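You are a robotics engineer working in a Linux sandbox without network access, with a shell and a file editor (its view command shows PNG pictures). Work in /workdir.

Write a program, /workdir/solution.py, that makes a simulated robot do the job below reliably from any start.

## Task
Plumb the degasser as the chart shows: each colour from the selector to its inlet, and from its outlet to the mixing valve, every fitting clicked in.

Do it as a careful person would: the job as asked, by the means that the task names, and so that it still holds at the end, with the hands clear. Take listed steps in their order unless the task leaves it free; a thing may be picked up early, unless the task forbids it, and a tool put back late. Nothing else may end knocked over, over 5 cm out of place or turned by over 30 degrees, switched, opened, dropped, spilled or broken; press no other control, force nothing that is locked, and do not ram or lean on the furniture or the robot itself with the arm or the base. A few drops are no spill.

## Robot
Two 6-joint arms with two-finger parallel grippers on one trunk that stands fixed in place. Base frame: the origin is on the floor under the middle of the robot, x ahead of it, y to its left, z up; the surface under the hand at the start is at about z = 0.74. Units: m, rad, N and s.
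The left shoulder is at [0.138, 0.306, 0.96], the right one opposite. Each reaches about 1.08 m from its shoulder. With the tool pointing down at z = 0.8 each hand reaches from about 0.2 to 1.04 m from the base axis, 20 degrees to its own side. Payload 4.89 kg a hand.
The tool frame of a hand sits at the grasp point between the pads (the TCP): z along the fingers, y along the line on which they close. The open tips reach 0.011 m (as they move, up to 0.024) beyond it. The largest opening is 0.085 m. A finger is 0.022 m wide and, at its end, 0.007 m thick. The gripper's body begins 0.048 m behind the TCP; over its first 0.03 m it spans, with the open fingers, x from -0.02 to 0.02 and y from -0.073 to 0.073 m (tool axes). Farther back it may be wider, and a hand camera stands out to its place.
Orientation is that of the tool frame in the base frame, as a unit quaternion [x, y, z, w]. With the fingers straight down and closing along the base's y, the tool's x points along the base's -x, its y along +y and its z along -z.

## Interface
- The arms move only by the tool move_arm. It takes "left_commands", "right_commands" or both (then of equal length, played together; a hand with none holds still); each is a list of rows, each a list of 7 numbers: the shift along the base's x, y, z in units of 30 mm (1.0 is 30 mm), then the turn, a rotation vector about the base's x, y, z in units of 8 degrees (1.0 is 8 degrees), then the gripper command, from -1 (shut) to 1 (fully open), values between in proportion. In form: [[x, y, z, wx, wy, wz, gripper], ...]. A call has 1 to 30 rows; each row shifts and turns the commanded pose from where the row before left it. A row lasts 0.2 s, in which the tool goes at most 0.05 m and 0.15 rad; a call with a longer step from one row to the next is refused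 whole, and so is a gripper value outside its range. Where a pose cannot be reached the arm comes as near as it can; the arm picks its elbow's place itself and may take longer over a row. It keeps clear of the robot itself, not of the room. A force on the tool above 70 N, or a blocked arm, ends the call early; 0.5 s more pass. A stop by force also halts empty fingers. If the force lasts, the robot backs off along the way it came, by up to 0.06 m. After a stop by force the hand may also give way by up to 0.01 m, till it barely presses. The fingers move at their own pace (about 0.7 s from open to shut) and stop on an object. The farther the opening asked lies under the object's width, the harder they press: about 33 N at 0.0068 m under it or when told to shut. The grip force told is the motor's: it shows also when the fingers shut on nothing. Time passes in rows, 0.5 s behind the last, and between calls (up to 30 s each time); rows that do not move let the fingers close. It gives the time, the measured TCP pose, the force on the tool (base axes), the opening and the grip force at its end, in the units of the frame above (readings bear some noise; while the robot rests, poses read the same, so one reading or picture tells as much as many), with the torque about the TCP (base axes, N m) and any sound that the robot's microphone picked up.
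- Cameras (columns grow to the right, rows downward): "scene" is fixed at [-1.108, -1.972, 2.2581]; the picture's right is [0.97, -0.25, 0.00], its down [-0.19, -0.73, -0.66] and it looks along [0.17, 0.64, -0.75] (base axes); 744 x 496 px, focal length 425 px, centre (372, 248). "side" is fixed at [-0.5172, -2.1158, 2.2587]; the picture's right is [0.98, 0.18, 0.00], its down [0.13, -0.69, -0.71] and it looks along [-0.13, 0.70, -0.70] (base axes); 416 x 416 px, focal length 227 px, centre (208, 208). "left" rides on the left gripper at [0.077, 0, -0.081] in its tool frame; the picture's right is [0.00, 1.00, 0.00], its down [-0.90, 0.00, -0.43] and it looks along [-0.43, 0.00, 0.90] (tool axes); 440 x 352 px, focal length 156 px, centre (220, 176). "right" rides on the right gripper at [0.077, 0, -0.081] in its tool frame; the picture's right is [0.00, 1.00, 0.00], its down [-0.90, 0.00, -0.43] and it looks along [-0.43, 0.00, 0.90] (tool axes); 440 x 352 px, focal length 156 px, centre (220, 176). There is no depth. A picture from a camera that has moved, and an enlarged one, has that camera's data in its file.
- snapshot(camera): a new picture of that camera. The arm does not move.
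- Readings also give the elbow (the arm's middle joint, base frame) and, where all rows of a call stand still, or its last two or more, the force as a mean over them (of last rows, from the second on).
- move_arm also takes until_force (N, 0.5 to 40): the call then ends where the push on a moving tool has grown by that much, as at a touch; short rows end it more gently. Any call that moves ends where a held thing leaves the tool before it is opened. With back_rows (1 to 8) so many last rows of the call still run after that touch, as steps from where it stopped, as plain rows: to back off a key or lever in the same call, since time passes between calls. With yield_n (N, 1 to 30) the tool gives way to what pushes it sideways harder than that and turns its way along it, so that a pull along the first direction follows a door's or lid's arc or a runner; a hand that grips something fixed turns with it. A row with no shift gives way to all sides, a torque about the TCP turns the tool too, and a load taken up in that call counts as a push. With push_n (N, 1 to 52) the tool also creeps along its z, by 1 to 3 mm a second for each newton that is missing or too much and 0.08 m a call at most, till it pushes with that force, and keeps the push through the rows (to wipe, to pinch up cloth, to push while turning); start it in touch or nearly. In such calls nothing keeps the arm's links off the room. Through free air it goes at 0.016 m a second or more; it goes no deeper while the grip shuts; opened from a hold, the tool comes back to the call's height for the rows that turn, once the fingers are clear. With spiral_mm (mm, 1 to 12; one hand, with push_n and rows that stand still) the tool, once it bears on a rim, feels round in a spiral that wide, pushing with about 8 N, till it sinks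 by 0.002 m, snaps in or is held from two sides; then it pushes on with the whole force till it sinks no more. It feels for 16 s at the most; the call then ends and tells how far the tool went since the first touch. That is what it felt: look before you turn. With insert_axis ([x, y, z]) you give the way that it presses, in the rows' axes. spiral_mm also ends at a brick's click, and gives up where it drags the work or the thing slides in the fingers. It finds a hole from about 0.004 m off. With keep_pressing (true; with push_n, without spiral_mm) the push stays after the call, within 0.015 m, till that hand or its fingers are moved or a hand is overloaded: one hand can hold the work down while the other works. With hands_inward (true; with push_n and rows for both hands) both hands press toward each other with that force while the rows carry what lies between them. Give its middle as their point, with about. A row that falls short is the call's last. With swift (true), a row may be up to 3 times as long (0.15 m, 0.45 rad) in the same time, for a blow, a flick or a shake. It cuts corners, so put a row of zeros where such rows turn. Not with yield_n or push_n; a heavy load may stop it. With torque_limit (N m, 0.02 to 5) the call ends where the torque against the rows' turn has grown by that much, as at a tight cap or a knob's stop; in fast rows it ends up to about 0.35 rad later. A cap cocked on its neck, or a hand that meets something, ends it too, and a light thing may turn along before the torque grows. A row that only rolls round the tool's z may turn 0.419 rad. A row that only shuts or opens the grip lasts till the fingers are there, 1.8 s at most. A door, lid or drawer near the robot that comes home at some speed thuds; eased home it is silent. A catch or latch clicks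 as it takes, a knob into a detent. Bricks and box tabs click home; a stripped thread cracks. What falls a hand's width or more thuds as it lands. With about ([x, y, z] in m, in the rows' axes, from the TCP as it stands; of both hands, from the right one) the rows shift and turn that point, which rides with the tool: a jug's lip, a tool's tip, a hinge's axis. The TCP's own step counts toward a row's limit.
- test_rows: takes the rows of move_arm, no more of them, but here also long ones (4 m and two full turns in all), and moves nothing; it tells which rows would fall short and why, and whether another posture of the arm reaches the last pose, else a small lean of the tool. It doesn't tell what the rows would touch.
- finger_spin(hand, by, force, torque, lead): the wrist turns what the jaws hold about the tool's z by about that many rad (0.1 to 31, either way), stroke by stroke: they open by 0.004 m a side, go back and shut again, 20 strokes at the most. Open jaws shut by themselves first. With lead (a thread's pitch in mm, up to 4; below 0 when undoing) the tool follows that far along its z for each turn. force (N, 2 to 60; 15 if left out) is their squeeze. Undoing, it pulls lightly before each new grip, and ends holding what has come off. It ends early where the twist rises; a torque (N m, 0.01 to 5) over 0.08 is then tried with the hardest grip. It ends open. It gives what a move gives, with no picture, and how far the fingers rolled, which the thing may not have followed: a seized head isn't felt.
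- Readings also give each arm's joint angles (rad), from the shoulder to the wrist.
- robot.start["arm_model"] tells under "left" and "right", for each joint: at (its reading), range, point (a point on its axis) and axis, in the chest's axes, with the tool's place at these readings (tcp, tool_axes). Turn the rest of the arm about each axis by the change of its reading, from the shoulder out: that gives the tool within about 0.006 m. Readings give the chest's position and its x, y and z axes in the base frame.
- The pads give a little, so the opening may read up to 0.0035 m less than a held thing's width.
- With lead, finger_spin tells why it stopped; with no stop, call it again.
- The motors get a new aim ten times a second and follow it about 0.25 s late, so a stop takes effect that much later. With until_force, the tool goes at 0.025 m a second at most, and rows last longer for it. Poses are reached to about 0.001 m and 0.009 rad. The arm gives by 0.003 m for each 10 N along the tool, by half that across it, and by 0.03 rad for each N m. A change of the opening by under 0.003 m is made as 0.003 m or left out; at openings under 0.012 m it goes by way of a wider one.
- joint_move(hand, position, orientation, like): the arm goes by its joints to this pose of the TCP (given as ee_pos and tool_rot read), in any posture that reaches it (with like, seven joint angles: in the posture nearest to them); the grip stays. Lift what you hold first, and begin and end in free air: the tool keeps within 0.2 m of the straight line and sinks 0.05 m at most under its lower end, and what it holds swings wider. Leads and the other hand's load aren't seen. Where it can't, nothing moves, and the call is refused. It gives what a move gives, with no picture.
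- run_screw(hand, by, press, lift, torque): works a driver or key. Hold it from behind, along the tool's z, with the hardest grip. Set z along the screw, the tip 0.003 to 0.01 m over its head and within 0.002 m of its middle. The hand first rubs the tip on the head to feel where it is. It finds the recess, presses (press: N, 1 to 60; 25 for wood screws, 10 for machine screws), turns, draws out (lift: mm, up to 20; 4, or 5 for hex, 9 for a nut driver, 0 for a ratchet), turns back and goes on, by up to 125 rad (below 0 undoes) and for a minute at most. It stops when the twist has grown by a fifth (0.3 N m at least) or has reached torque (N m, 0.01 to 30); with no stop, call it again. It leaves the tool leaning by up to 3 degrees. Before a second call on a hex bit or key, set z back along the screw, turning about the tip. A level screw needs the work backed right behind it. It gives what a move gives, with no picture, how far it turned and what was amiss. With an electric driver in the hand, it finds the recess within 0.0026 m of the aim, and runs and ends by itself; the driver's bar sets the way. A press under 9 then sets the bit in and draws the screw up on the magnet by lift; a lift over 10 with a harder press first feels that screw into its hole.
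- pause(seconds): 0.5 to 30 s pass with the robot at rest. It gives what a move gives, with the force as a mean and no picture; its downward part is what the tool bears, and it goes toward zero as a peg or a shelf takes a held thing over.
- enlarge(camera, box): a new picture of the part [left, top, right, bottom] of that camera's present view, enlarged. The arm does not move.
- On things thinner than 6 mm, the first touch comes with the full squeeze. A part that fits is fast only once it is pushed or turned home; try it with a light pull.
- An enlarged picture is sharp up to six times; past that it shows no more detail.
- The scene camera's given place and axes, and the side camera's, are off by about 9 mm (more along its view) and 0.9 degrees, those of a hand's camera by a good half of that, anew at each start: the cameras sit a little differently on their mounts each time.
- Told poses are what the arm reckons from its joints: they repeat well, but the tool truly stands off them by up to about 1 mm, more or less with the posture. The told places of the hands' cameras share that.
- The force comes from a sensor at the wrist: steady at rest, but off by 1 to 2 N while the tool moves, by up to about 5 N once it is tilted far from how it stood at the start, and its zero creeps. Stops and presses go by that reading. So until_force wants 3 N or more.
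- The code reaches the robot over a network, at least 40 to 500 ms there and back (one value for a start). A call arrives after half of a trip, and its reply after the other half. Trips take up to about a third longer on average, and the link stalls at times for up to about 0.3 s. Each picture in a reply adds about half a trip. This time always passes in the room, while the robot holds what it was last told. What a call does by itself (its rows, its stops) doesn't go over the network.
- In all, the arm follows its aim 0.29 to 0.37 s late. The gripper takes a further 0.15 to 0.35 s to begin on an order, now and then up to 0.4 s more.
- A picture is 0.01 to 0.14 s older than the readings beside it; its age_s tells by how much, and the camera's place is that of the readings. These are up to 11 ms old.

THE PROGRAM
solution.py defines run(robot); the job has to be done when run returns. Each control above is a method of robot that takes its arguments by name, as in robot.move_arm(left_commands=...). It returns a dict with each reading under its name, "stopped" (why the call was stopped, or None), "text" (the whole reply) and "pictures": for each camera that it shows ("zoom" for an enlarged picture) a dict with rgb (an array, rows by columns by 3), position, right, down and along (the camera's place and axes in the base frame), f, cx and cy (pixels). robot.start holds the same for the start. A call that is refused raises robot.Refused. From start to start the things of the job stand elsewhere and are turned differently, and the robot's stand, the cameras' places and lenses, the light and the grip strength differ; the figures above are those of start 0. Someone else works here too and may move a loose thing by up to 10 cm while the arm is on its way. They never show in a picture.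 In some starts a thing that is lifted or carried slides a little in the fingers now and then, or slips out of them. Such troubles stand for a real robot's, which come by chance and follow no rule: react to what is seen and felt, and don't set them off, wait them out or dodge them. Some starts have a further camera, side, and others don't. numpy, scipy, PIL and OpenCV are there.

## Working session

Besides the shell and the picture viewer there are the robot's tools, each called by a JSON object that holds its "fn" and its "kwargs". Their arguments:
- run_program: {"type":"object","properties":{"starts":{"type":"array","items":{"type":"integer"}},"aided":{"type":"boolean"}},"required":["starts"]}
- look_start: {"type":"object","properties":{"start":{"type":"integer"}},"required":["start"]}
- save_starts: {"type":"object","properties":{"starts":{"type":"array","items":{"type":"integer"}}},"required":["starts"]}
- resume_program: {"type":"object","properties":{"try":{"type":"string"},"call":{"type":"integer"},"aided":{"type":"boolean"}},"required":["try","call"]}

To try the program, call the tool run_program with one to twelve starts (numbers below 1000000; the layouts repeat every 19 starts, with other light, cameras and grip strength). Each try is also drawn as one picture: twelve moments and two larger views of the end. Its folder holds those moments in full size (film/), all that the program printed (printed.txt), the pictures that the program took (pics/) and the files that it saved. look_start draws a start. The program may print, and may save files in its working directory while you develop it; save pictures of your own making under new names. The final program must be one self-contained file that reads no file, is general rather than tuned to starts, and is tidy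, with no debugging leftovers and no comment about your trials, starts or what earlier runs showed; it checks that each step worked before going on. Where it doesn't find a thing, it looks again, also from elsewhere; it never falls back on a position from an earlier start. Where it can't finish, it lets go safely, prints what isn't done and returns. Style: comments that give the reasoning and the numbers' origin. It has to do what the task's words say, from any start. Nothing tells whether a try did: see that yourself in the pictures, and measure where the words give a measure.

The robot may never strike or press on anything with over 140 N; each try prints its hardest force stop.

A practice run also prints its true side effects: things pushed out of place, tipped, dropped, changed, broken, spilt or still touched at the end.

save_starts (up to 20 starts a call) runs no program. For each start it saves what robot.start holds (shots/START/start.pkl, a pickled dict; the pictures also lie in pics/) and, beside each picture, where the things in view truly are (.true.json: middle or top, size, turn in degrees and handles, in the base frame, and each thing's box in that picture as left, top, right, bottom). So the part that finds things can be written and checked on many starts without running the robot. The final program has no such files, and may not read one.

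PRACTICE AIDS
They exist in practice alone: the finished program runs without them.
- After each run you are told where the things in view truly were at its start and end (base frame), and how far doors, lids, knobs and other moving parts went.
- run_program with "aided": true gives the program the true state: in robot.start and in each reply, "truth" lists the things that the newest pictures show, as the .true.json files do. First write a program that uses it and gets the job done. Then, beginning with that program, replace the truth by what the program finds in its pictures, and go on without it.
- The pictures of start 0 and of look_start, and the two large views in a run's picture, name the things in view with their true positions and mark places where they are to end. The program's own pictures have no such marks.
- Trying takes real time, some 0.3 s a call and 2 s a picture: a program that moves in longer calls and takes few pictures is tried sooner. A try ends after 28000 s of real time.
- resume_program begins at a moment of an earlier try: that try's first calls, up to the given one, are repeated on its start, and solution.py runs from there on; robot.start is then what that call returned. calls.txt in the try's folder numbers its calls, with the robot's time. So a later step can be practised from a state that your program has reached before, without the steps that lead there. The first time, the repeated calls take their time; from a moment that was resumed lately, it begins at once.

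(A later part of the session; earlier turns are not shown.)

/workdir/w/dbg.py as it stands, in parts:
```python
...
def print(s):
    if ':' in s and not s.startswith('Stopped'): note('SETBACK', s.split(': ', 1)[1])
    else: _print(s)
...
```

```bash
cd /workdir; cmp solution.py w/main.py && echo same; wc -l solution.py; ls runs | tail -20; cat w/fin.py; ls runs/022_start65/pics | tail -20
```

```text
same
1299 solution.py
021_start44
021_start46
021_start47
021_start48
021_start49
021_start50
021_start52
021_start55
022_start58
022_start59
022_start60
022_start61
022_start63
022_start64
022_start65
022_start70
022_start72
022_start73
022_start74
022_start75
# montage of the last four close-ups (the final inspection) of each run, from pics/
import sys,glob,cv2,numpy as np
rows=[]
for d in sys.argv[1:]:
    f=sorted(glob.glob(d.rstrip('/')+'/pics/*zoom.png'),key=lambda x:int(x.split('/')[-1].split('_')[0]))[-4:]
    im=np.hstack([cv2.resize(cv2.imread(x),(440,352))[70:250][::-1,::-1] for x in f]); im=np.ascontiguousarray(cv2.resize(im,None,fx=0.55,fy=0.55,interpolation=cv2.INTER_AREA))
    cv2.putText(im,d.rstrip('/').split('start')[1],(2,95),0,0.5,(255,255,255),2); rows.append(im)
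while len(rows)%2: rows.append(rows[0]*0)
cv2.imwrite('/tmp/a.png',np.vstack([np.hstack([rows[i],rows[i][:,:8]*0,rows[i+1]]) for i in range(0,len(rows),2)]))
606_zoom.json
606_zoom.png
608_zoom.json
608_zoom.png
610_zoom.json
610_zoom.png
618_zoom.json
618_zoom.png
634_zoom.json
634_zoom.png
635_zoom.json
635_zoom.png
637_zoom.json
637_zoom.png
639_zoom.json
639_zoom.png
641_zoom.json
641_zoom.png
643_zoom.json
643_zoom.png
```

```bash
cd /workdir/w; python3 fin.py ../runs/022_*; python3 -c "
import cv2; print(cv2.imread('/tmp/a.png').shape)"; ls ../runs/022_start65 ../runs/022_start65/film; cat ../runs/022_start65/printed.txt
```

```text
(594, 1944, 3)
../runs/022_start65:
calls.txt
film
film.png
pics
printed.txt
solution.py

../runs/022_start65/film:
00_0s.png
01_41s.png
02_78s.png
03_120s.png
04_171s.png
05_238s.png
06_332s.png
07_461s.png
08_638s.png
09_747s.png
10_878s.png
11_1022s.png
All twelve fittings are clicked in.
```

View /tmp/a.png

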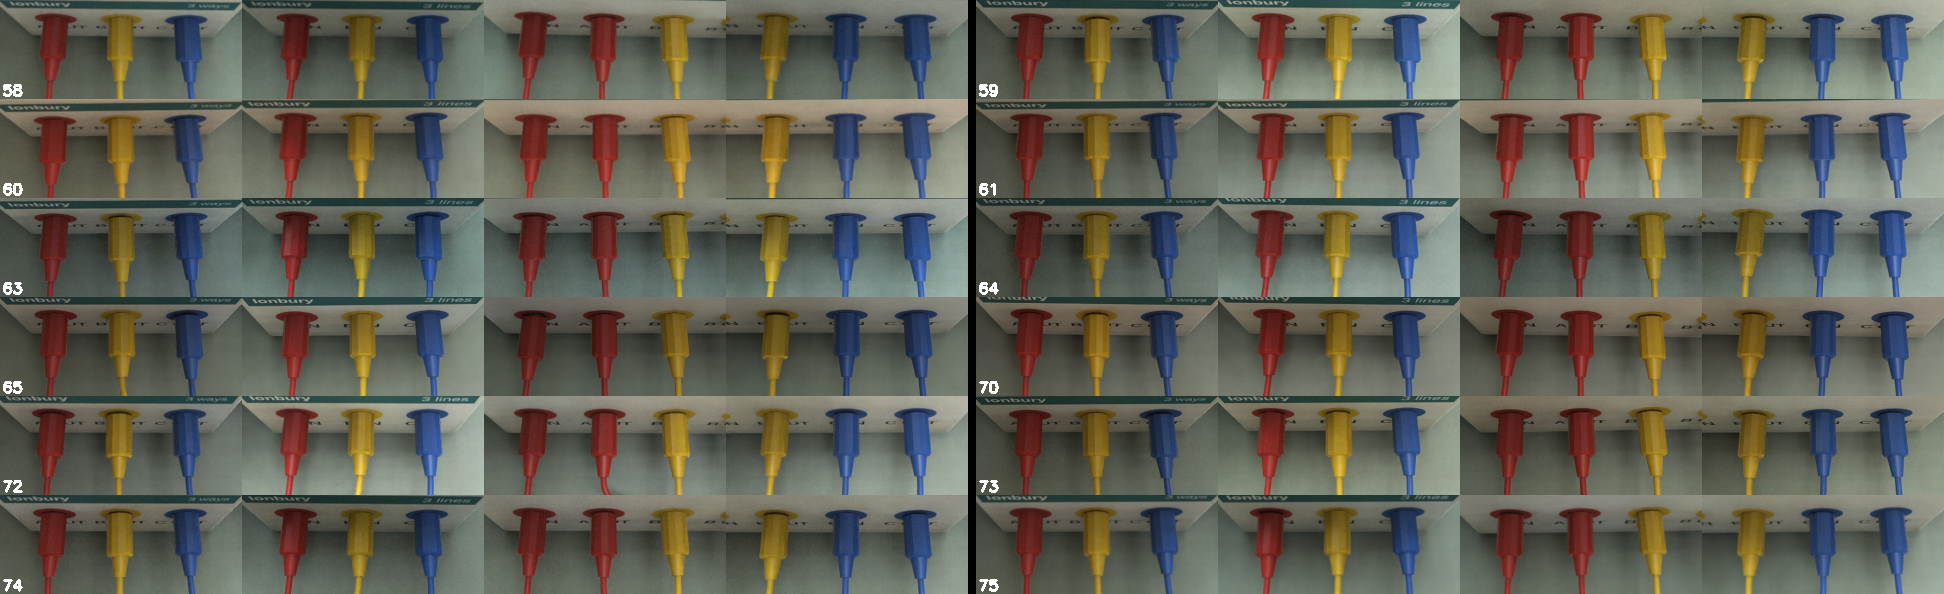

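```bash
cd /workdir/runs/022_start65; python3 -c "
import cv2,numpy as np
a=[cv2.imread('pics/%d_zoom.png'%i) for i in (637,639)]
print(a[0].shape)
cv2.imwrite('/tmp/b.png',np.ascontiguousarray(np.hstack([x[::-1,::-1] for x in a])))
"
```

```text
(352, 440, 3)
```

View /tmp/b.png

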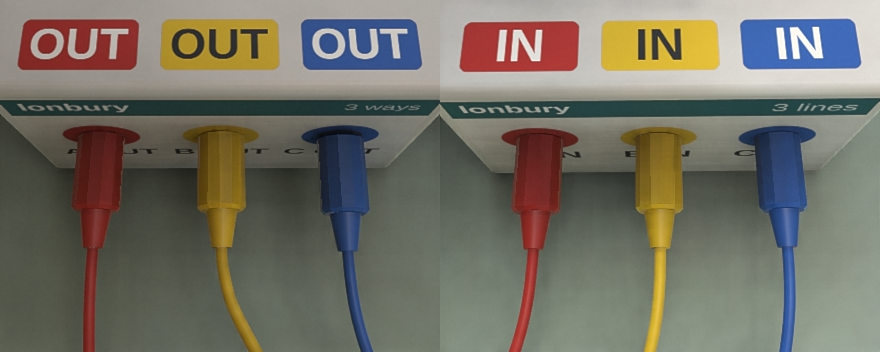

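View /workdir/runs/022_start65/film.png

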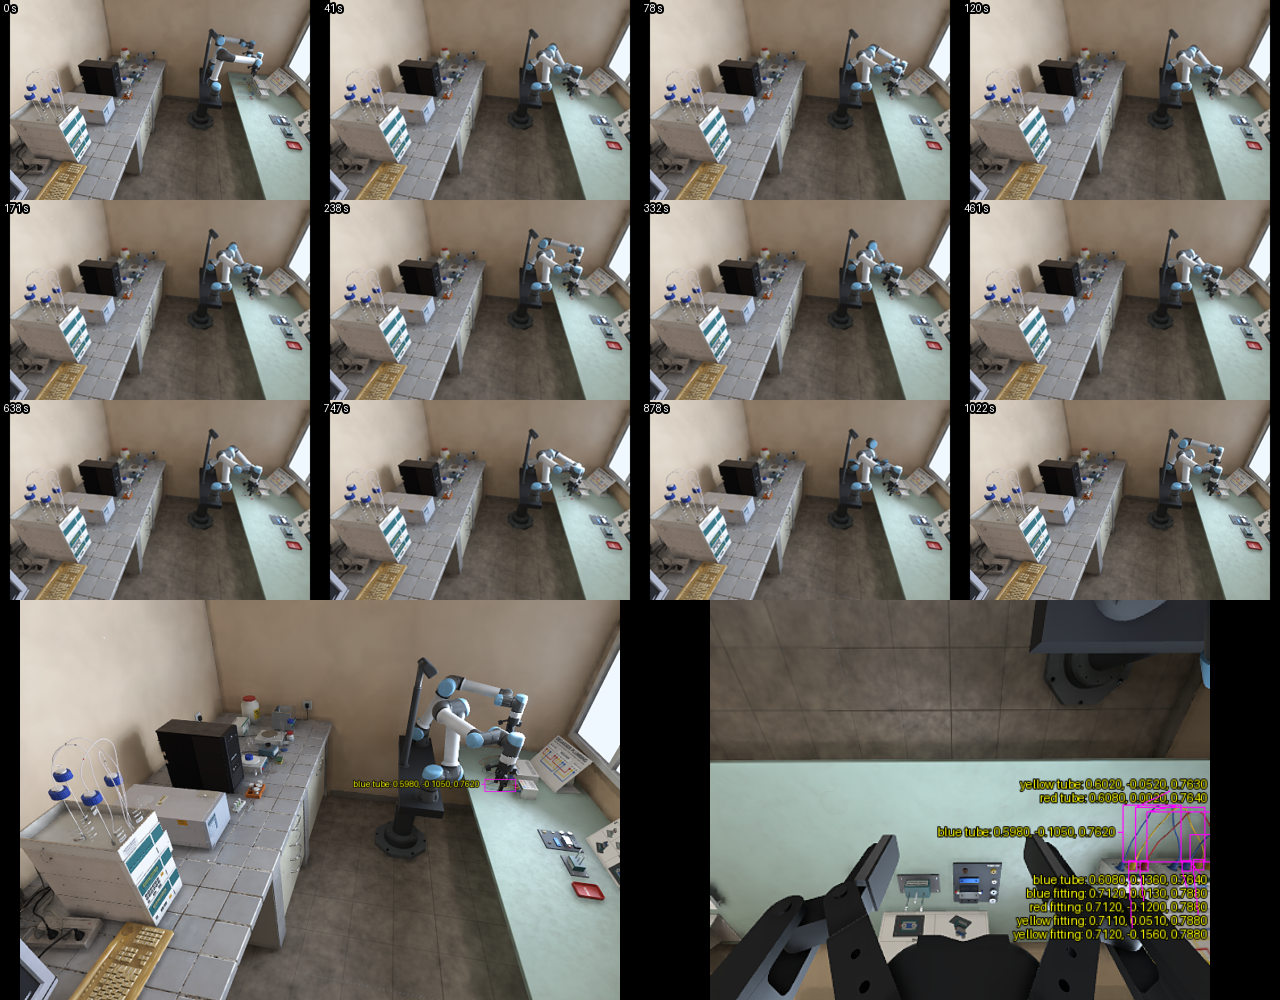

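{"fn": "run_program", "kwargs": {"starts": [76,81,85,86,87,88,90,1001,2024,5555,31415,777777], "aided": false}}

```text
start 76: the program ran to its end; ended at 953 s after 487 calls; force stops 0; side effects: none; picture: runs/023_start76/film.png
truly, at the start (base frame, m): red tube middle [0.396, 0.298, 0.743]; red fitting middle [0.506, 0.358, 0.747], turned 106.0 degrees; red fitting middle [0.521, 0.307, 0.747], turned 106.0 degrees; yellow tube middle [0.356, 0.162, 0.744]; yellow fitting middle [0.457, 0.236, 0.747], turned 109.0 degrees; yellow fitting middle [0.48, 0.187, 0.747], turned 115.0 degrees; blue tube middle [0.367, 0.476, 0.743]; blue fitting middle [0.492, 0.482, 0.747], turned 80.0 degrees; blue fitting middle [0.483, 0.429, 0.747], turned 80.0 degrees; red tube middle [0.364, -0.163, 0.743]; red fitting middle [0.458, -0.08, 0.747], turned 119.0 degrees; red fitting middle [0.484, -0.128, 0.747], turned 119.0 degrees; yellow tube middle [0.382, 0.141, 0.743]; yellow fitting middle [0.508, 0.137, 0.747], turned 74.0 degrees; yellow fitting middle [0.493, 0.086, 0.747], turned 79.0 degrees; blue tube middle [0.392, 0.031, 0.743]
truly, at the end (base frame, m): red tube middle [0.448, 0.345, 0.763]; red fitting middle [0.561, 0.432, 0.788], turned 90.0 degrees; red fitting middle [0.561, 0.265, 0.788], turned 90.0 degrees; yellow tube middle [0.453, 0.291, 0.763]; yellow fitting middle [0.562, 0.396, 0.788], turned 90.0 degrees; yellow fitting middle [0.561, 0.189, 0.788], turned 90.0 degrees; blue tube middle [0.458, 0.236, 0.765]; blue fitting middle [0.562, 0.36, 0.788], turned 90.0 degrees; blue fitting middle [0.561, 0.113, 0.788], turned 90.0 degrees; red tube middle [0.458, 0.104, 0.764]; red fitting middle [0.562, 0.227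, 0.788], turned 90.0 degrees; red fitting middle [0.562, -0.02, 0.787], turned 90.0 degrees; yellow tube middle [0.453, 0.039, 0.763]; yellow fitting middle [0.562, 0.151, 0.788], turned 90.0 degrees; yellow fitting middle [0.562, -0.056, 0.788], turned 90.0 degrees; blue tube middle [0.452, 0.008, 0.763]
All twelve fittings are clicked in.

start 81: the program ran to its end; ended at 850 s after 463 calls; force stops 0; side effects: none; picture: runs/023_start81/film.png
truly, at the start (base frame, m): red tube middle [0.365, 0.239, 0.743]; red fitting middle [0.49, 0.247, 0.747], turned 81.0 degrees; red fitting middle [0.482, 0.194, 0.747], turned 81.0 degrees; yellow tube middle [0.361, 0.128, 0.743]; yellow fitting middle [0.482, 0.159, 0.747], turned 92.0 degrees; yellow fitting middle [0.484, 0.105, 0.747], turned 92.0 degrees; blue tube middle [0.414, 0.41, 0.743]; blue fitting middle [0.537, 0.385, 0.747], turned 66.0 degrees; blue fitting middle [0.515, 0.335, 0.747], turned 66.0 degrees; red tube middle [0.37, -0.156, 0.743]; red fitting middle [0.495, -0.169, 0.747], turned 71.0 degrees; red fitting middle [0.478, -0.221, 0.747], turned 71.0 degrees; yellow tube middle [0.353, 0.031, 0.743]; yellow fitting middle [0.479, 0.059, 0.747], turned 96.0 degrees; yellow fitting middle [0.471, 0.004, 0.747], turned 90.0 degrees; blue tube middle [0.367, -0.05, 0.743]
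truly, at the end (base frame, m): red tube middle [0.455, 0.232, 0.762]; red fitting middle [0.562, 0.332, 0.788], turned 90.0 degrees; red fitting middle [0.562, 0.165, 0.788], turned 90.0 degrees; yellow tube middle [0.456, 0.187, 0.764]; yellow fitting middle [0.562, 0.296, 0.788], turned 90.0 degrees; yellow fitting middle [0.561, 0.089, 0.788], turned 90.0 degrees; blue tube middle [0.458, 0.146, 0.765]; blue fitting middle [0.561, 0.26, 0.788], turned 90.0 degrees; blue fitting middle [0.562, 0.013, 0.788], turned 90.0 degrees; red tube middle [0.459, 0.003, 0.764]; red fitting middle [0.562, 0.127, 0.788], turned 90.0 degrees; red fitting middle [0.562, -0.12, 0.788], turned 90.0 degrees; yellow tube middle [0.453, -0.052, 0.763]; yellow fitting middle [0.561, 0.051, 0.788], turned 90.0 degrees; yellow fitting middle [0.562, -0.156, 0.788], turned 90.0 degrees; blue tube middle [0.449, -0.103, 0.762]
All twelve fittings are clicked in.

start 85: the program ran to its end; ended at 959 s after 504 calls; force stops 0; side effects: none; picture: runs/023_start85/film.png
truly, at the start (base frame, m): red tube middle [0.436, 0.217, 0.744]; red fitting middle [0.532, 0.3, 0.747], turned 118.0 degrees; red fitting middle [0.556, 0.252, 0.747], turned 118.0 degrees; yellow tube middle [0.508, 0.19, 0.743]; yellow fitting middle [0.633, 0.195, 0.747], turned 80.0 degrees; yellow fitting middle [0.624, 0.142, 0.747], turned 80.0 degrees; blue tube middle [0.477, 0.409, 0.743]; blue fitting middle [0.599, 0.44, 0.747], turned 92.0 degrees; blue fitting middle [0.6, 0.386, 0.747], turned 92.0 degrees; red tube middle [0.465, -0.175, 0.743]; red fitting middle [0.578, -0.12, 0.747], turned 104.0 degrees; red fitting middle [0.591, -0.172, 0.747], turned 104.0 degrees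; yellow tube middle [0.454, 0.057, 0.743]; yellow fitting middle [0.571, 0.102, 0.747], turned 98.0 degrees; yellow fitting middle [0.579, 0.048, 0.747], turned 98.0 degrees; blue tube middle [0.422, -0.015, 0.743]
truly, at the end (base frame, m): red tube middle [0.548, 0.295, 0.762]; red fitting middle [0.662, 0.382, 0.787], turned 90.0 degrees; red fitting middle [0.662, 0.215, 0.788], turned 90.0 degrees; yellow tube middle [0.553, 0.242, 0.763]; yellow fitting middle [0.662, 0.346, 0.788], turned 90.0 degrees; yellow fitting middle [0.661, 0.139, 0.788], turned 90.0 degrees; blue tube middle [0.559, 0.186, 0.764]; blue fitting middle [0.662, 0.31, 0.788], turned 90.0 degrees; blue fitting middle [0.662, 0.063, 0.788], turned 90.0 degrees; red tube middle [0.558, 0.053, 0.765]; red fitting middle [0.662, 0.177, 0.787], turned 90.0 degrees; red fitting middle [0.661, -0.07, 0.788], turned 90.0 degrees; yellow tube middle [0.553, 0.0, 0.763]; yellow fitting middle [0.662, 0.101, 0.788], turned 90.0 degrees; yellow fitting middle [0.662, -0.106, 0.788], turned 90.0 degrees; blue tube middle [0.548, -0.057, 0.762]
mixing valve C: stopped in row 15 (left hand): the held thing left the tool; the commanded pose is now the measured one
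All twelve fittings are clicked in.

start 86: the program ran to its end; ended at 1094 s after 661 calls; force stops 0; side effects: none; picture: runs/023_start86/film.png
truly, at the start (base frame, m): red tube middle [0.453, 0.257, 0.743]; red fitting middle [0.579, 0.25, 0.747], turned 81.0 degrees; red fitting middle [0.564, 0.199, 0.747], turned 75.0 degrees; yellow tube middle [0.492, 0.125, 0.743]; yellow fitting middle [0.617, 0.135, 0.747], turned 82.0 degrees; yellow fitting middle [0.61, 0.082, 0.747], turned 82.0 degrees; blue tube middle [0.482, 0.3, 0.743]; blue fitting middle [0.593, 0.358, 0.747], turned 106.0 degrees; blue fitting middle [0.607, 0.306, 0.747], turned 104.0 degrees; red tube middle [0.466, -0.181, 0.743]; red fitting middle [0.591, -0.184, 0.747], turned 76.0 degrees; red fitting middle [0.579, -0.236, 0.747], turned 76.0 degrees; yellow tube middle [0.513, 0.005, 0.743]; yellow fitting middle [0.636, 0.029, 0.747], turned 89.0 degrees; yellow fitting middle [0.635, -0.025, 0.747], turned 89.0 degrees; blue tube middle [0.395, -0.034, 0.743]
truly, at the end (base frame, m): red tube middle [0.548, 0.246, 0.762]; red fitting middle [0.662, 0.332, 0.788], turned 90.0 degrees; red fitting middle [0.662, 0.165, 0.788], turned 90.0 degrees; yellow tube middle [0.555, 0.182, 0.763]; yellow fitting middle [0.662, 0.296, 0.788], turned 90.0 degrees; yellow fitting middle [0.662, 0.089, 0.788], turned 90.0 degrees; blue tube middle [0.558, 0.147, 0.765]; blue fitting middle [0.662, 0.26, 0.788], turned 90.0 degrees; blue fitting middle [0.661, 0.013, 0.787], turned 90.0 degrees; red tube middle [0.561, -0.01, 0.764]; red fitting middle [0.661, 0.127, 0.788], turned 90.0 degrees; red fitting middle [0.662, -0.12, 0.788], turned 90.0 degrees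; yellow tube middle [0.555, -0.046, 0.76]; yellow fitting middle [0.662, 0.051, 0.788], turned 90.0 degrees; yellow fitting middle [0.662, -0.156, 0.788], turned 89.0 degrees; blue tube middle [0.561, -0.079, 0.762]
degasser C IN: the nose did not find the port
All twelve fittings are clicked in.

start 87: the program ran to its end; ended at 909 s after 513 calls; force stops 0; side effects: none; picture: runs/023_start87/film.png
truly, at the start (base frame, m): red tube middle [0.378, 0.22, 0.745]; red fitting middle [0.467, 0.305, 0.747], turned 115.0 degrees; red fitting middle [0.498, 0.261, 0.747], turned 120.0 degrees; yellow tube middle [0.405, 0.191, 0.743]; yellow fitting middle [0.531, 0.197, 0.747], turned 80.0 degrees; yellow fitting middle [0.52, 0.143, 0.747], turned 83.0 degrees; blue tube middle [0.372, 0.41, 0.743]; blue fitting middle [0.496, 0.429, 0.747], turned 87.0 degrees; blue fitting middle [0.493, 0.375, 0.747], turned 87.0 degrees; red tube middle [0.323, -0.128, 0.744]; red fitting middle [0.449, -0.12, 0.747], turned 83.0 degrees; red fitting middle [0.439, -0.174, 0.747], turned 83.0 degrees; yellow tube middle [0.37, 0.057, 0.743]; yellow fitting middle [0.49, 0.096, 0.747], turned 96.0 degrees; yellow fitting middle [0.495, 0.042, 0.747], turned 96.0 degrees; blue tube middle [0.383, -0.113, 0.743]
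truly, at the end (base frame, m): red tube middle [0.448, 0.29, 0.763]; red fitting middle [0.561, 0.382, 0.788], turned 90.0 degrees; red fitting middle [0.561, 0.215, 0.788], turned 90.0 degrees; yellow tube middle [0.455, 0.256, 0.763]; yellow fitting middle [0.561, 0.346, 0.788], turned 90.0 degrees; yellow fitting middle [0.562, 0.139, 0.788], turned 90.0 degrees; blue tube middle [0.458, 0.185, 0.765]; blue fitting middle [0.561, 0.31, 0.788], turned 91.0 degrees; blue fitting middle [0.562, 0.063, 0.788], turned 90.0 degrees; red tube middle [0.458, 0.054, 0.765]; red fitting middle [0.561, 0.177, 0.788], turned 91.0 degrees; red fitting middle [0.562, -0.07, 0.788], turned 90.0 degrees; yellow tube middle [0.453, -0.001, 0.763]; yellow fitting middle [0.562, 0.101, 0.788], turned 90.0 degrees; yellow fitting middle [0.562, -0.106, 0.788], turned 90.0 degrees; blue tube middle [0.448, -0.059, 0.76]
All twelve fittings are clicked in.

start 88: the program ran to its end; ended at 754 s after 443 calls; force stops 0; side effects: none; picture: runs/023_start88/film.png
truly, at the start (base frame, m): red tube middle [0.509, 0.239, 0.743]; red fitting middle [0.632, 0.266, 0.747], turned 91.0 degrees; red fitting middle [0.631, 0.211, 0.747], turned 86.0 degrees; yellow tube middle [0.492, 0.18, 0.743]; yellow fitting middle [0.615, 0.159, 0.747], turned 71.0 degrees; yellow fitting middle [0.595, 0.109, 0.747], turned 68.0 degrees; blue tube middle [0.51, 0.399, 0.743]; blue fitting middle [0.633, 0.374, 0.747], turned 66.0 degrees; blue fitting middle [0.611, 0.325, 0.747], turned 66.0 degrees; red tube middle [0.465, -0.175, 0.743]; red fitting middle [0.59, -0.161, 0.747], turned 84.0 degrees; red fitting middle [0.585, -0.214, 0.747], turned 84.0 degrees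; yellow tube middle [0.554, 0.059, 0.743]; yellow fitting middle [0.668, 0.11, 0.747], turned 102.0 degrees; yellow fitting middle [0.679, 0.058, 0.747], turned 102.0 degrees; blue tube middle [0.56, -0.114, 0.743]
truly, at the end (base frame, m): red tube middle [0.598, 0.246, 0.763]; red fitting middle [0.711, 0.332, 0.788], turned 90.0 degrees; red fitting middle [0.712, 0.165, 0.788], turned 90.0 degrees; yellow tube middle [0.603, 0.194, 0.761]; yellow fitting middle [0.712, 0.296, 0.788], turned 90.0 degrees; yellow fitting middle [0.712, 0.089, 0.788], turned 90.0 degrees; blue tube middle [0.608, 0.135, 0.766]; blue fitting middle [0.712, 0.26, 0.788], turned 90.0 degrees; blue fitting middle [0.711, 0.013, 0.788], turned 90.0 degrees; red tube middle [0.609, 0.004, 0.765]; red fitting middle [0.712, 0.127, 0.788], turned 90.0 degrees; red fitting middle [0.712, -0.12, 0.788], turned 90.0 degrees; yellow tube middle [0.603, -0.053, 0.763]; yellow fitting middle [0.712, 0.051, 0.788], turned 90.0 degrees; yellow fitting middle [0.712, -0.156, 0.788], turned 90.0 degrees; blue tube middle [0.598, -0.104, 0.763]
All twelve fittings are clicked in.

start 90: the program ran to its end; ended at 987 s after 496 calls; force stops 0; side effects: none; picture: runs/023_start90/film.png
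truly, at the start (base frame, m): red tube middle [0.309, 0.241, 0.743]; red fitting middle [0.428, 0.28, 0.747], turned 96.0 degrees; red fitting middle [0.434, 0.227, 0.747], turned 96.0 degrees; yellow tube middle [0.411, 0.212, 0.743]; yellow fitting middle [0.532, 0.247, 0.747], turned 93.0 degrees; yellow fitting middle [0.535, 0.193, 0.747], turned 93.0 degrees; blue tube middle [0.372, 0.382, 0.743]; blue fitting middle [0.495, 0.406, 0.747], turned 89.0 degrees; blue fitting middle [0.494, 0.352, 0.747], turned 89.0 degrees; red tube middle [0.351, -0.201, 0.743]; red fitting middle [0.443, -0.116, 0.747], turned 121.0 degrees; red fitting middle [0.47, -0.163, 0.747], turned 121.0 degrees; yellow tube middle [0.371, 0.029, 0.744]; yellow fitting middle [0.47, 0.111, 0.747], turned 120.0 degrees; yellow fitting middle [0.489, 0.063, 0.747], turned 121.0 degrees; blue tube middle [0.41, 0.047, 0.743]
truly, at the end (base frame, m): red tube middle [0.448, 0.296, 0.763]; red fitting middle [0.562, 0.382, 0.788], turned 90.0 degrees; red fitting middle [0.562, 0.215, 0.788], turned 90.0 degrees; yellow tube middle [0.454, 0.242, 0.761]; yellow fitting middle [0.561, 0.346, 0.788], turned 90.0 degrees; yellow fitting middle [0.562, 0.139, 0.788], turned 90.0 degrees; blue tube middle [0.458, 0.185, 0.766]; blue fitting middle [0.561, 0.31, 0.788], turned 90.0 degrees; blue fitting middle [0.562, 0.063, 0.788], turned 90.0 degrees; red tube middle [0.459, 0.053, 0.765]; red fitting middle [0.562, 0.177, 0.788], turned 90.0 degrees; red fitting middle [0.562, -0.07, 0.788], turned 90.0 degrees; yellow tube middle [0.453, -0.001, 0.763]; yellow fitting middle [0.562, 0.101, 0.788], turned 90.0 degrees; yellow fitting middle [0.562, -0.106, 0.788], turned 90.0 degrees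; blue tube middle [0.448, -0.058, 0.762]
All twelve fittings are clicked in.

start 1001: the program ran to its end; ended at 1160 s after 646 calls; force stops 0; side effects: none; picture: runs/023_start1001/film.png
truly, at the start (base frame, m): red tube middle [0.395, 0.188, 0.743]; red fitting middle [0.509, 0.241, 0.747], turned 102.0 degrees; red fitting middle [0.521, 0.188, 0.747], turned 102.0 degrees; yellow tube middle [0.446, 0.075, 0.743]; yellow fitting middle [0.552, 0.143, 0.747], turned 111.0 degrees; yellow fitting middle [0.57, 0.093, 0.747], turned 111.0 degrees; blue tube middle [0.43, 0.396, 0.743]; blue fitting middle [0.552, 0.369, 0.747], turned 65.0 degrees; blue fitting middle [0.529, 0.319, 0.747], turned 65.0 degrees; red tube middle [0.459, -0.232, 0.743]; red fitting middle [0.574, -0.181, 0.747], turned 102.0 degrees; red fitting middle [0.584, -0.234, 0.747], turned 102.0 degrees; yellow tube middle [0.443, -0.015, 0.743]; yellow fitting middle [0.558, 0.035, 0.747], turned 101.0 degrees; yellow fitting middle [0.569, -0.018, 0.747], turned 101.0 degrees; blue tube middle [0.369, -0.104, 0.743]
truly, at the end (base frame, m): red tube middle [0.498, 0.246, 0.761]; red fitting middle [0.612, 0.332, 0.787], turned 90.0 degrees; red fitting middle [0.612, 0.165, 0.788], turned 90.0 degrees; yellow tube middle [0.503, 0.192, 0.763]; yellow fitting middle [0.612, 0.296, 0.788], turned 90.0 degrees; yellow fitting middle [0.612, 0.089, 0.788], turned 90.0 degrees; blue tube middle [0.508, 0.136, 0.764]; blue fitting middle [0.612, 0.26, 0.788], turned 90.0 degrees; blue fitting middle [0.611, 0.013, 0.788], turned 90.0 degrees; red tube middle [0.508, 0.004, 0.766]; red fitting middle [0.612, 0.127, 0.788], turned 90.0 degrees;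 red fitting middle [0.612, -0.12, 0.788], turned 90.0 degrees; yellow tube middle [0.504, -0.048, 0.763]; yellow fitting middle [0.612, 0.051, 0.788], turned 90.0 degrees; yellow fitting middle [0.612, -0.156, 0.787], turned 90.0 degrees; blue tube middle [0.498, -0.107, 0.763]
mixing valve B: the fitting has come out of the port
All twelve fittings are clicked in.

start 2024: the program ran to its end; ended at 832 s after 508 calls; force stops 0; side effects: none; picture: runs/023_start2024/film.png
truly, at the start (base frame, m): red tube middle [0.453, 0.257, 0.743]; red fitting middle [0.579, 0.25, 0.747], turned 81.0 degrees; red fitting middle [0.564, 0.199, 0.747], turned 75.0 degrees; yellow tube middle [0.492, 0.125, 0.743]; yellow fitting middle [0.617, 0.135, 0.747], turned 82.0 degrees; yellow fitting middle [0.61, 0.082, 0.747], turned 82.0 degrees; blue tube middle [0.482, 0.3, 0.743]; blue fitting middle [0.593, 0.358, 0.747], turned 106.0 degrees; blue fitting middle [0.607, 0.306, 0.747], turned 104.0 degrees; red tube middle [0.466, -0.181, 0.743]; red fitting middle [0.591, -0.184, 0.747], turned 76.0 degrees; red fitting middle [0.579, -0.236, 0.747], turned 76.0 degrees; yellow tube middle [0.513, 0.005, 0.743]; yellow fitting middle [0.636, 0.029, 0.747], turned 89.0 degrees; yellow fitting middle [0.635, -0.025, 0.747], turned 89.0 degrees; blue tube middle [0.395, -0.034, 0.743]
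truly, at the end (base frame, m): red tube middle [0.548, 0.247, 0.762]; red fitting middle [0.662, 0.332, 0.788], turned 90.0 degrees; red fitting middle [0.662, 0.165, 0.788], turned 90.0 degrees; yellow tube middle [0.556, 0.183, 0.764]; yellow fitting middle [0.662, 0.296, 0.788], turned 90.0 degrees; yellow fitting middle [0.662, 0.089, 0.788], turned 90.0 degrees; blue tube middle [0.558, 0.143, 0.765]; blue fitting middle [0.662, 0.26, 0.788], turned 90.0 degrees; blue fitting middle [0.661, 0.013, 0.788], turned 90.0 degrees; red tube middle [0.558, 0.004, 0.765]; red fitting middle [0.662, 0.127, 0.788], turned 90.0 degrees; red fitting middle [0.662, -0.12, 0.788], turned 90.0 degrees; yellow tube middle [0.554, -0.062, 0.762]; yellow fitting middle [0.662, 0.051, 0.788], turned 90.0 degrees; yellow fitting middle [0.662, -0.156, 0.788], turned 90.0 degrees; blue tube middle [0.551, -0.095, 0.763]
All twelve fittings are clicked in.

start 5555: the program ran to its end; ended at 857 s after 496 calls; force stops 0; side effects: none; picture: runs/023_start5555/film.png
truly, at the start (base frame, m): red tube middle [0.456, 0.321, 0.743]; red fitting middle [0.577, 0.355, 0.747], turned 93.0 degrees; red fitting middle [0.579, 0.301, 0.747], turned 93.0 degrees; yellow tube middle [0.387, 0.25, 0.743]; yellow fitting middle [0.512, 0.232, 0.747], turned 69.0 degrees; yellow fitting middle [0.492, 0.181, 0.747], turned 69.0 degrees; blue tube middle [0.414, 0.432, 0.743]; blue fitting middle [0.531, 0.476, 0.747], turned 98.0 degrees; blue fitting middle [0.539, 0.423, 0.747], turned 98.0 degrees; red tube middle [0.412, -0.074, 0.744]; red fitting middle [0.537, -0.089, 0.747], turned 73.0 degrees; red fitting middle [0.518, -0.141, 0.747], turned 71.0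 degrees; yellow tube middle [0.457, 0.105, 0.743]; yellow fitting middle [0.578, 0.136, 0.747], turned 92.0 degrees; yellow fitting middle [0.58, 0.082, 0.747], turned 92.0 degrees; blue tube middle [0.458, -0.037, 0.743]
truly, at the end (base frame, m): red tube middle [0.498, 0.346, 0.762]; red fitting middle [0.612, 0.432, 0.787], turned 90.0 degrees; red fitting middle [0.611, 0.265, 0.788], turned 90.0 degrees; yellow tube middle [0.503, 0.292, 0.763]; yellow fitting middle [0.612, 0.396, 0.788], turned 90.0 degrees; yellow fitting middle [0.612, 0.189, 0.788], turned 90.0 degrees; blue tube middle [0.508, 0.235, 0.765]; blue fitting middle [0.612, 0.36, 0.788], turned 90.0 degrees; blue fitting middle [0.611, 0.113, 0.788], turned 90.0 degrees; red tube middle [0.508, 0.103, 0.765]; red fitting middle [0.611, 0.227, 0.788], turned 90.0 degrees; red fitting middle [0.612, -0.02, 0.788], turned 90.0 degrees; yellow tube middle [0.502, 0.049, 0.764]; yellow fitting middle [0.611, 0.151, 0.788], turned 90.0 degrees; yellow fitting middle [0.612, -0.056, 0.788], turned 89.0 degrees; blue tube middle [0.499, -0.007, 0.762]
degasser B IN: the fitting has come out of the port
All twelve fittings are clicked in.

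start 31415: the program ran to its end; ended at 1069 s after 586 calls; force stops 0; side effects: none; picture: runs/023_start31415/film.png
truly, at the start (base frame, m): red tube middle [0.549, 0.191, 0.744]; red fitting middle [0.661, 0.244, 0.747], turned 105.0 degrees; red fitting middle [0.677, 0.19, 0.747], turned 99.0 degrees; yellow tube middle [0.559, 0.179, 0.743]; yellow fitting middle [0.675, 0.133, 0.747], turned 57.0 degrees; yellow fitting middle [0.647, 0.089, 0.747], turned 60.0 degrees; blue tube middle [0.53, 0.402, 0.743]; blue fitting middle [0.655, 0.391, 0.747], turned 73.0 degrees; blue fitting middle [0.638, 0.339, 0.747], turned 73.0 degrees; red tube middle [0.492, -0.228, 0.743]; red fitting middle [0.61, -0.185, 0.747], turned 98.0 degrees; red fitting middle [0.617, -0.238, 0.747], turned 98.0 degrees; yellow tube middle [0.527, -0.038, 0.744]; yellow fitting middle [0.626, 0.037, 0.747], turned 109.0 degrees; yellow fitting middle [0.65, -0.012, 0.747], turned 111.0 degrees; blue tube middle [0.543, -0.068, 0.744]
truly, at the end (base frame, m): red tube middle [0.613, 0.25, 0.759]; red fitting middle [0.712, 0.332, 0.788], turned 90.0 degrees; red fitting middle [0.711, 0.165, 0.788], turned 89.0 degrees; yellow tube middle [0.609, 0.186, 0.759]; yellow fitting middle [0.711, 0.296, 0.787], turned 90.0 degrees; yellow fitting middle [0.712, 0.089, 0.788], turned 90.0 degrees; blue tube middle [0.609, 0.15, 0.765]; blue fitting middle [0.712, 0.26, 0.787], turned 89.0 degrees; blue fitting middle [0.712, 0.013, 0.788], turned 90.0 degrees; red tube middle [0.608, 0.002, 0.764]; red fitting middle [0.711, 0.127, 0.788], turned 90.0 degrees; red fitting middle [0.712, -0.12, 0.788], turned 90.0 degrees; yellow tube middle [0.602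, -0.051, 0.763]; yellow fitting middle [0.711, 0.051, 0.788], turned 90.0 degrees; yellow fitting middle [0.712, -0.156, 0.788], turned 90.0 degrees; blue tube middle [0.598, -0.108, 0.762]
selector A: stopped in row 9 (left hand): the force on the tool changed by as much as was asked; the commanded pose now lies on the row's line, as far along as the tool got
selector A: something lies under a finger
All twelve fittings are clicked in.

start 777777: the program ran to its end; ended at 797 s after 456 calls; force stops 0; side effects: none; picture: runs/023_start777777/film.png
truly, at the start (base frame, m): red tube middle [0.509, 0.239, 0.743]; red fitting middle [0.632, 0.266, 0.747], turned 91.0 degrees; red fitting middle [0.631, 0.211, 0.747], turned 86.0 degrees; yellow tube middle [0.492, 0.18, 0.743]; yellow fitting middle [0.615, 0.159, 0.747], turned 71.0 degrees; yellow fitting middle [0.595, 0.109, 0.747], turned 68.0 degrees; blue tube middle [0.51, 0.399, 0.743]; blue fitting middle [0.633, 0.374, 0.747], turned 66.0 degrees; blue fitting middle [0.611, 0.325, 0.747], turned 66.0 degrees; red tube middle [0.465, -0.175, 0.743]; red fitting middle [0.59, -0.161, 0.747], turned 84.0 degrees; red fitting middle [0.585, -0.214, 0.747], turned 84.0 degrees; yellow tube middle [0.554, 0.059, 0.743]; yellow fitting middle [0.668, 0.11, 0.747], turned 102.0 degrees; yellow fitting middle [0.679, 0.058, 0.747], turned 102.0 degrees; blue tube middle [0.56, -0.114, 0.743]
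truly, at the end (base frame, m): red tube middle [0.598, 0.246, 0.763]; red fitting middle [0.711, 0.332, 0.788], turned 90.0 degrees; red fitting middle [0.712, 0.165, 0.788], turned 90.0 degrees; yellow tube middle [0.603, 0.195, 0.761]; yellow fitting middle [0.711, 0.296, 0.788], turned 90.0 degrees; yellow fitting middle [0.711, 0.089, 0.788], turned 90.0 degrees; blue tube middle [0.608, 0.135, 0.765]; blue fitting middle [0.712, 0.26, 0.788], turned 90.0 degrees; blue fitting middle [0.712, 0.013, 0.787], turned 90.0 degrees; red tube middle [0.608, 0.003, 0.764]; red fitting middle [0.711, 0.127, 0.788], turned 90.0 degrees; red fitting middle [0.712, -0.12, 0.788], turned 90.0 degrees; yellow tube middle [0.603, -0.052, 0.763]; yellow fitting middle [0.712, 0.051, 0.788], turned 90.0 degrees; yellow fitting middle [0.712, -0.156, 0.788], turned 90.0 degrees; blue tube middle [0.598, -0.105, 0.762]
All twelve fittings are clicked in.
```

```bash
cd /workdir/w; python3 fin.py ../runs/023_*; ls -d ../runs/023_*
```

```text
../runs/023_start1001
../runs/023_start2024
../runs/023_start31415
../runs/023_start5555
../runs/023_start76
../runs/023_start777777
../runs/023_start81
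../runs/023_start85
../runs/023_start86
../runs/023_start87
../runs/023_start88
../runs/023_start90
```

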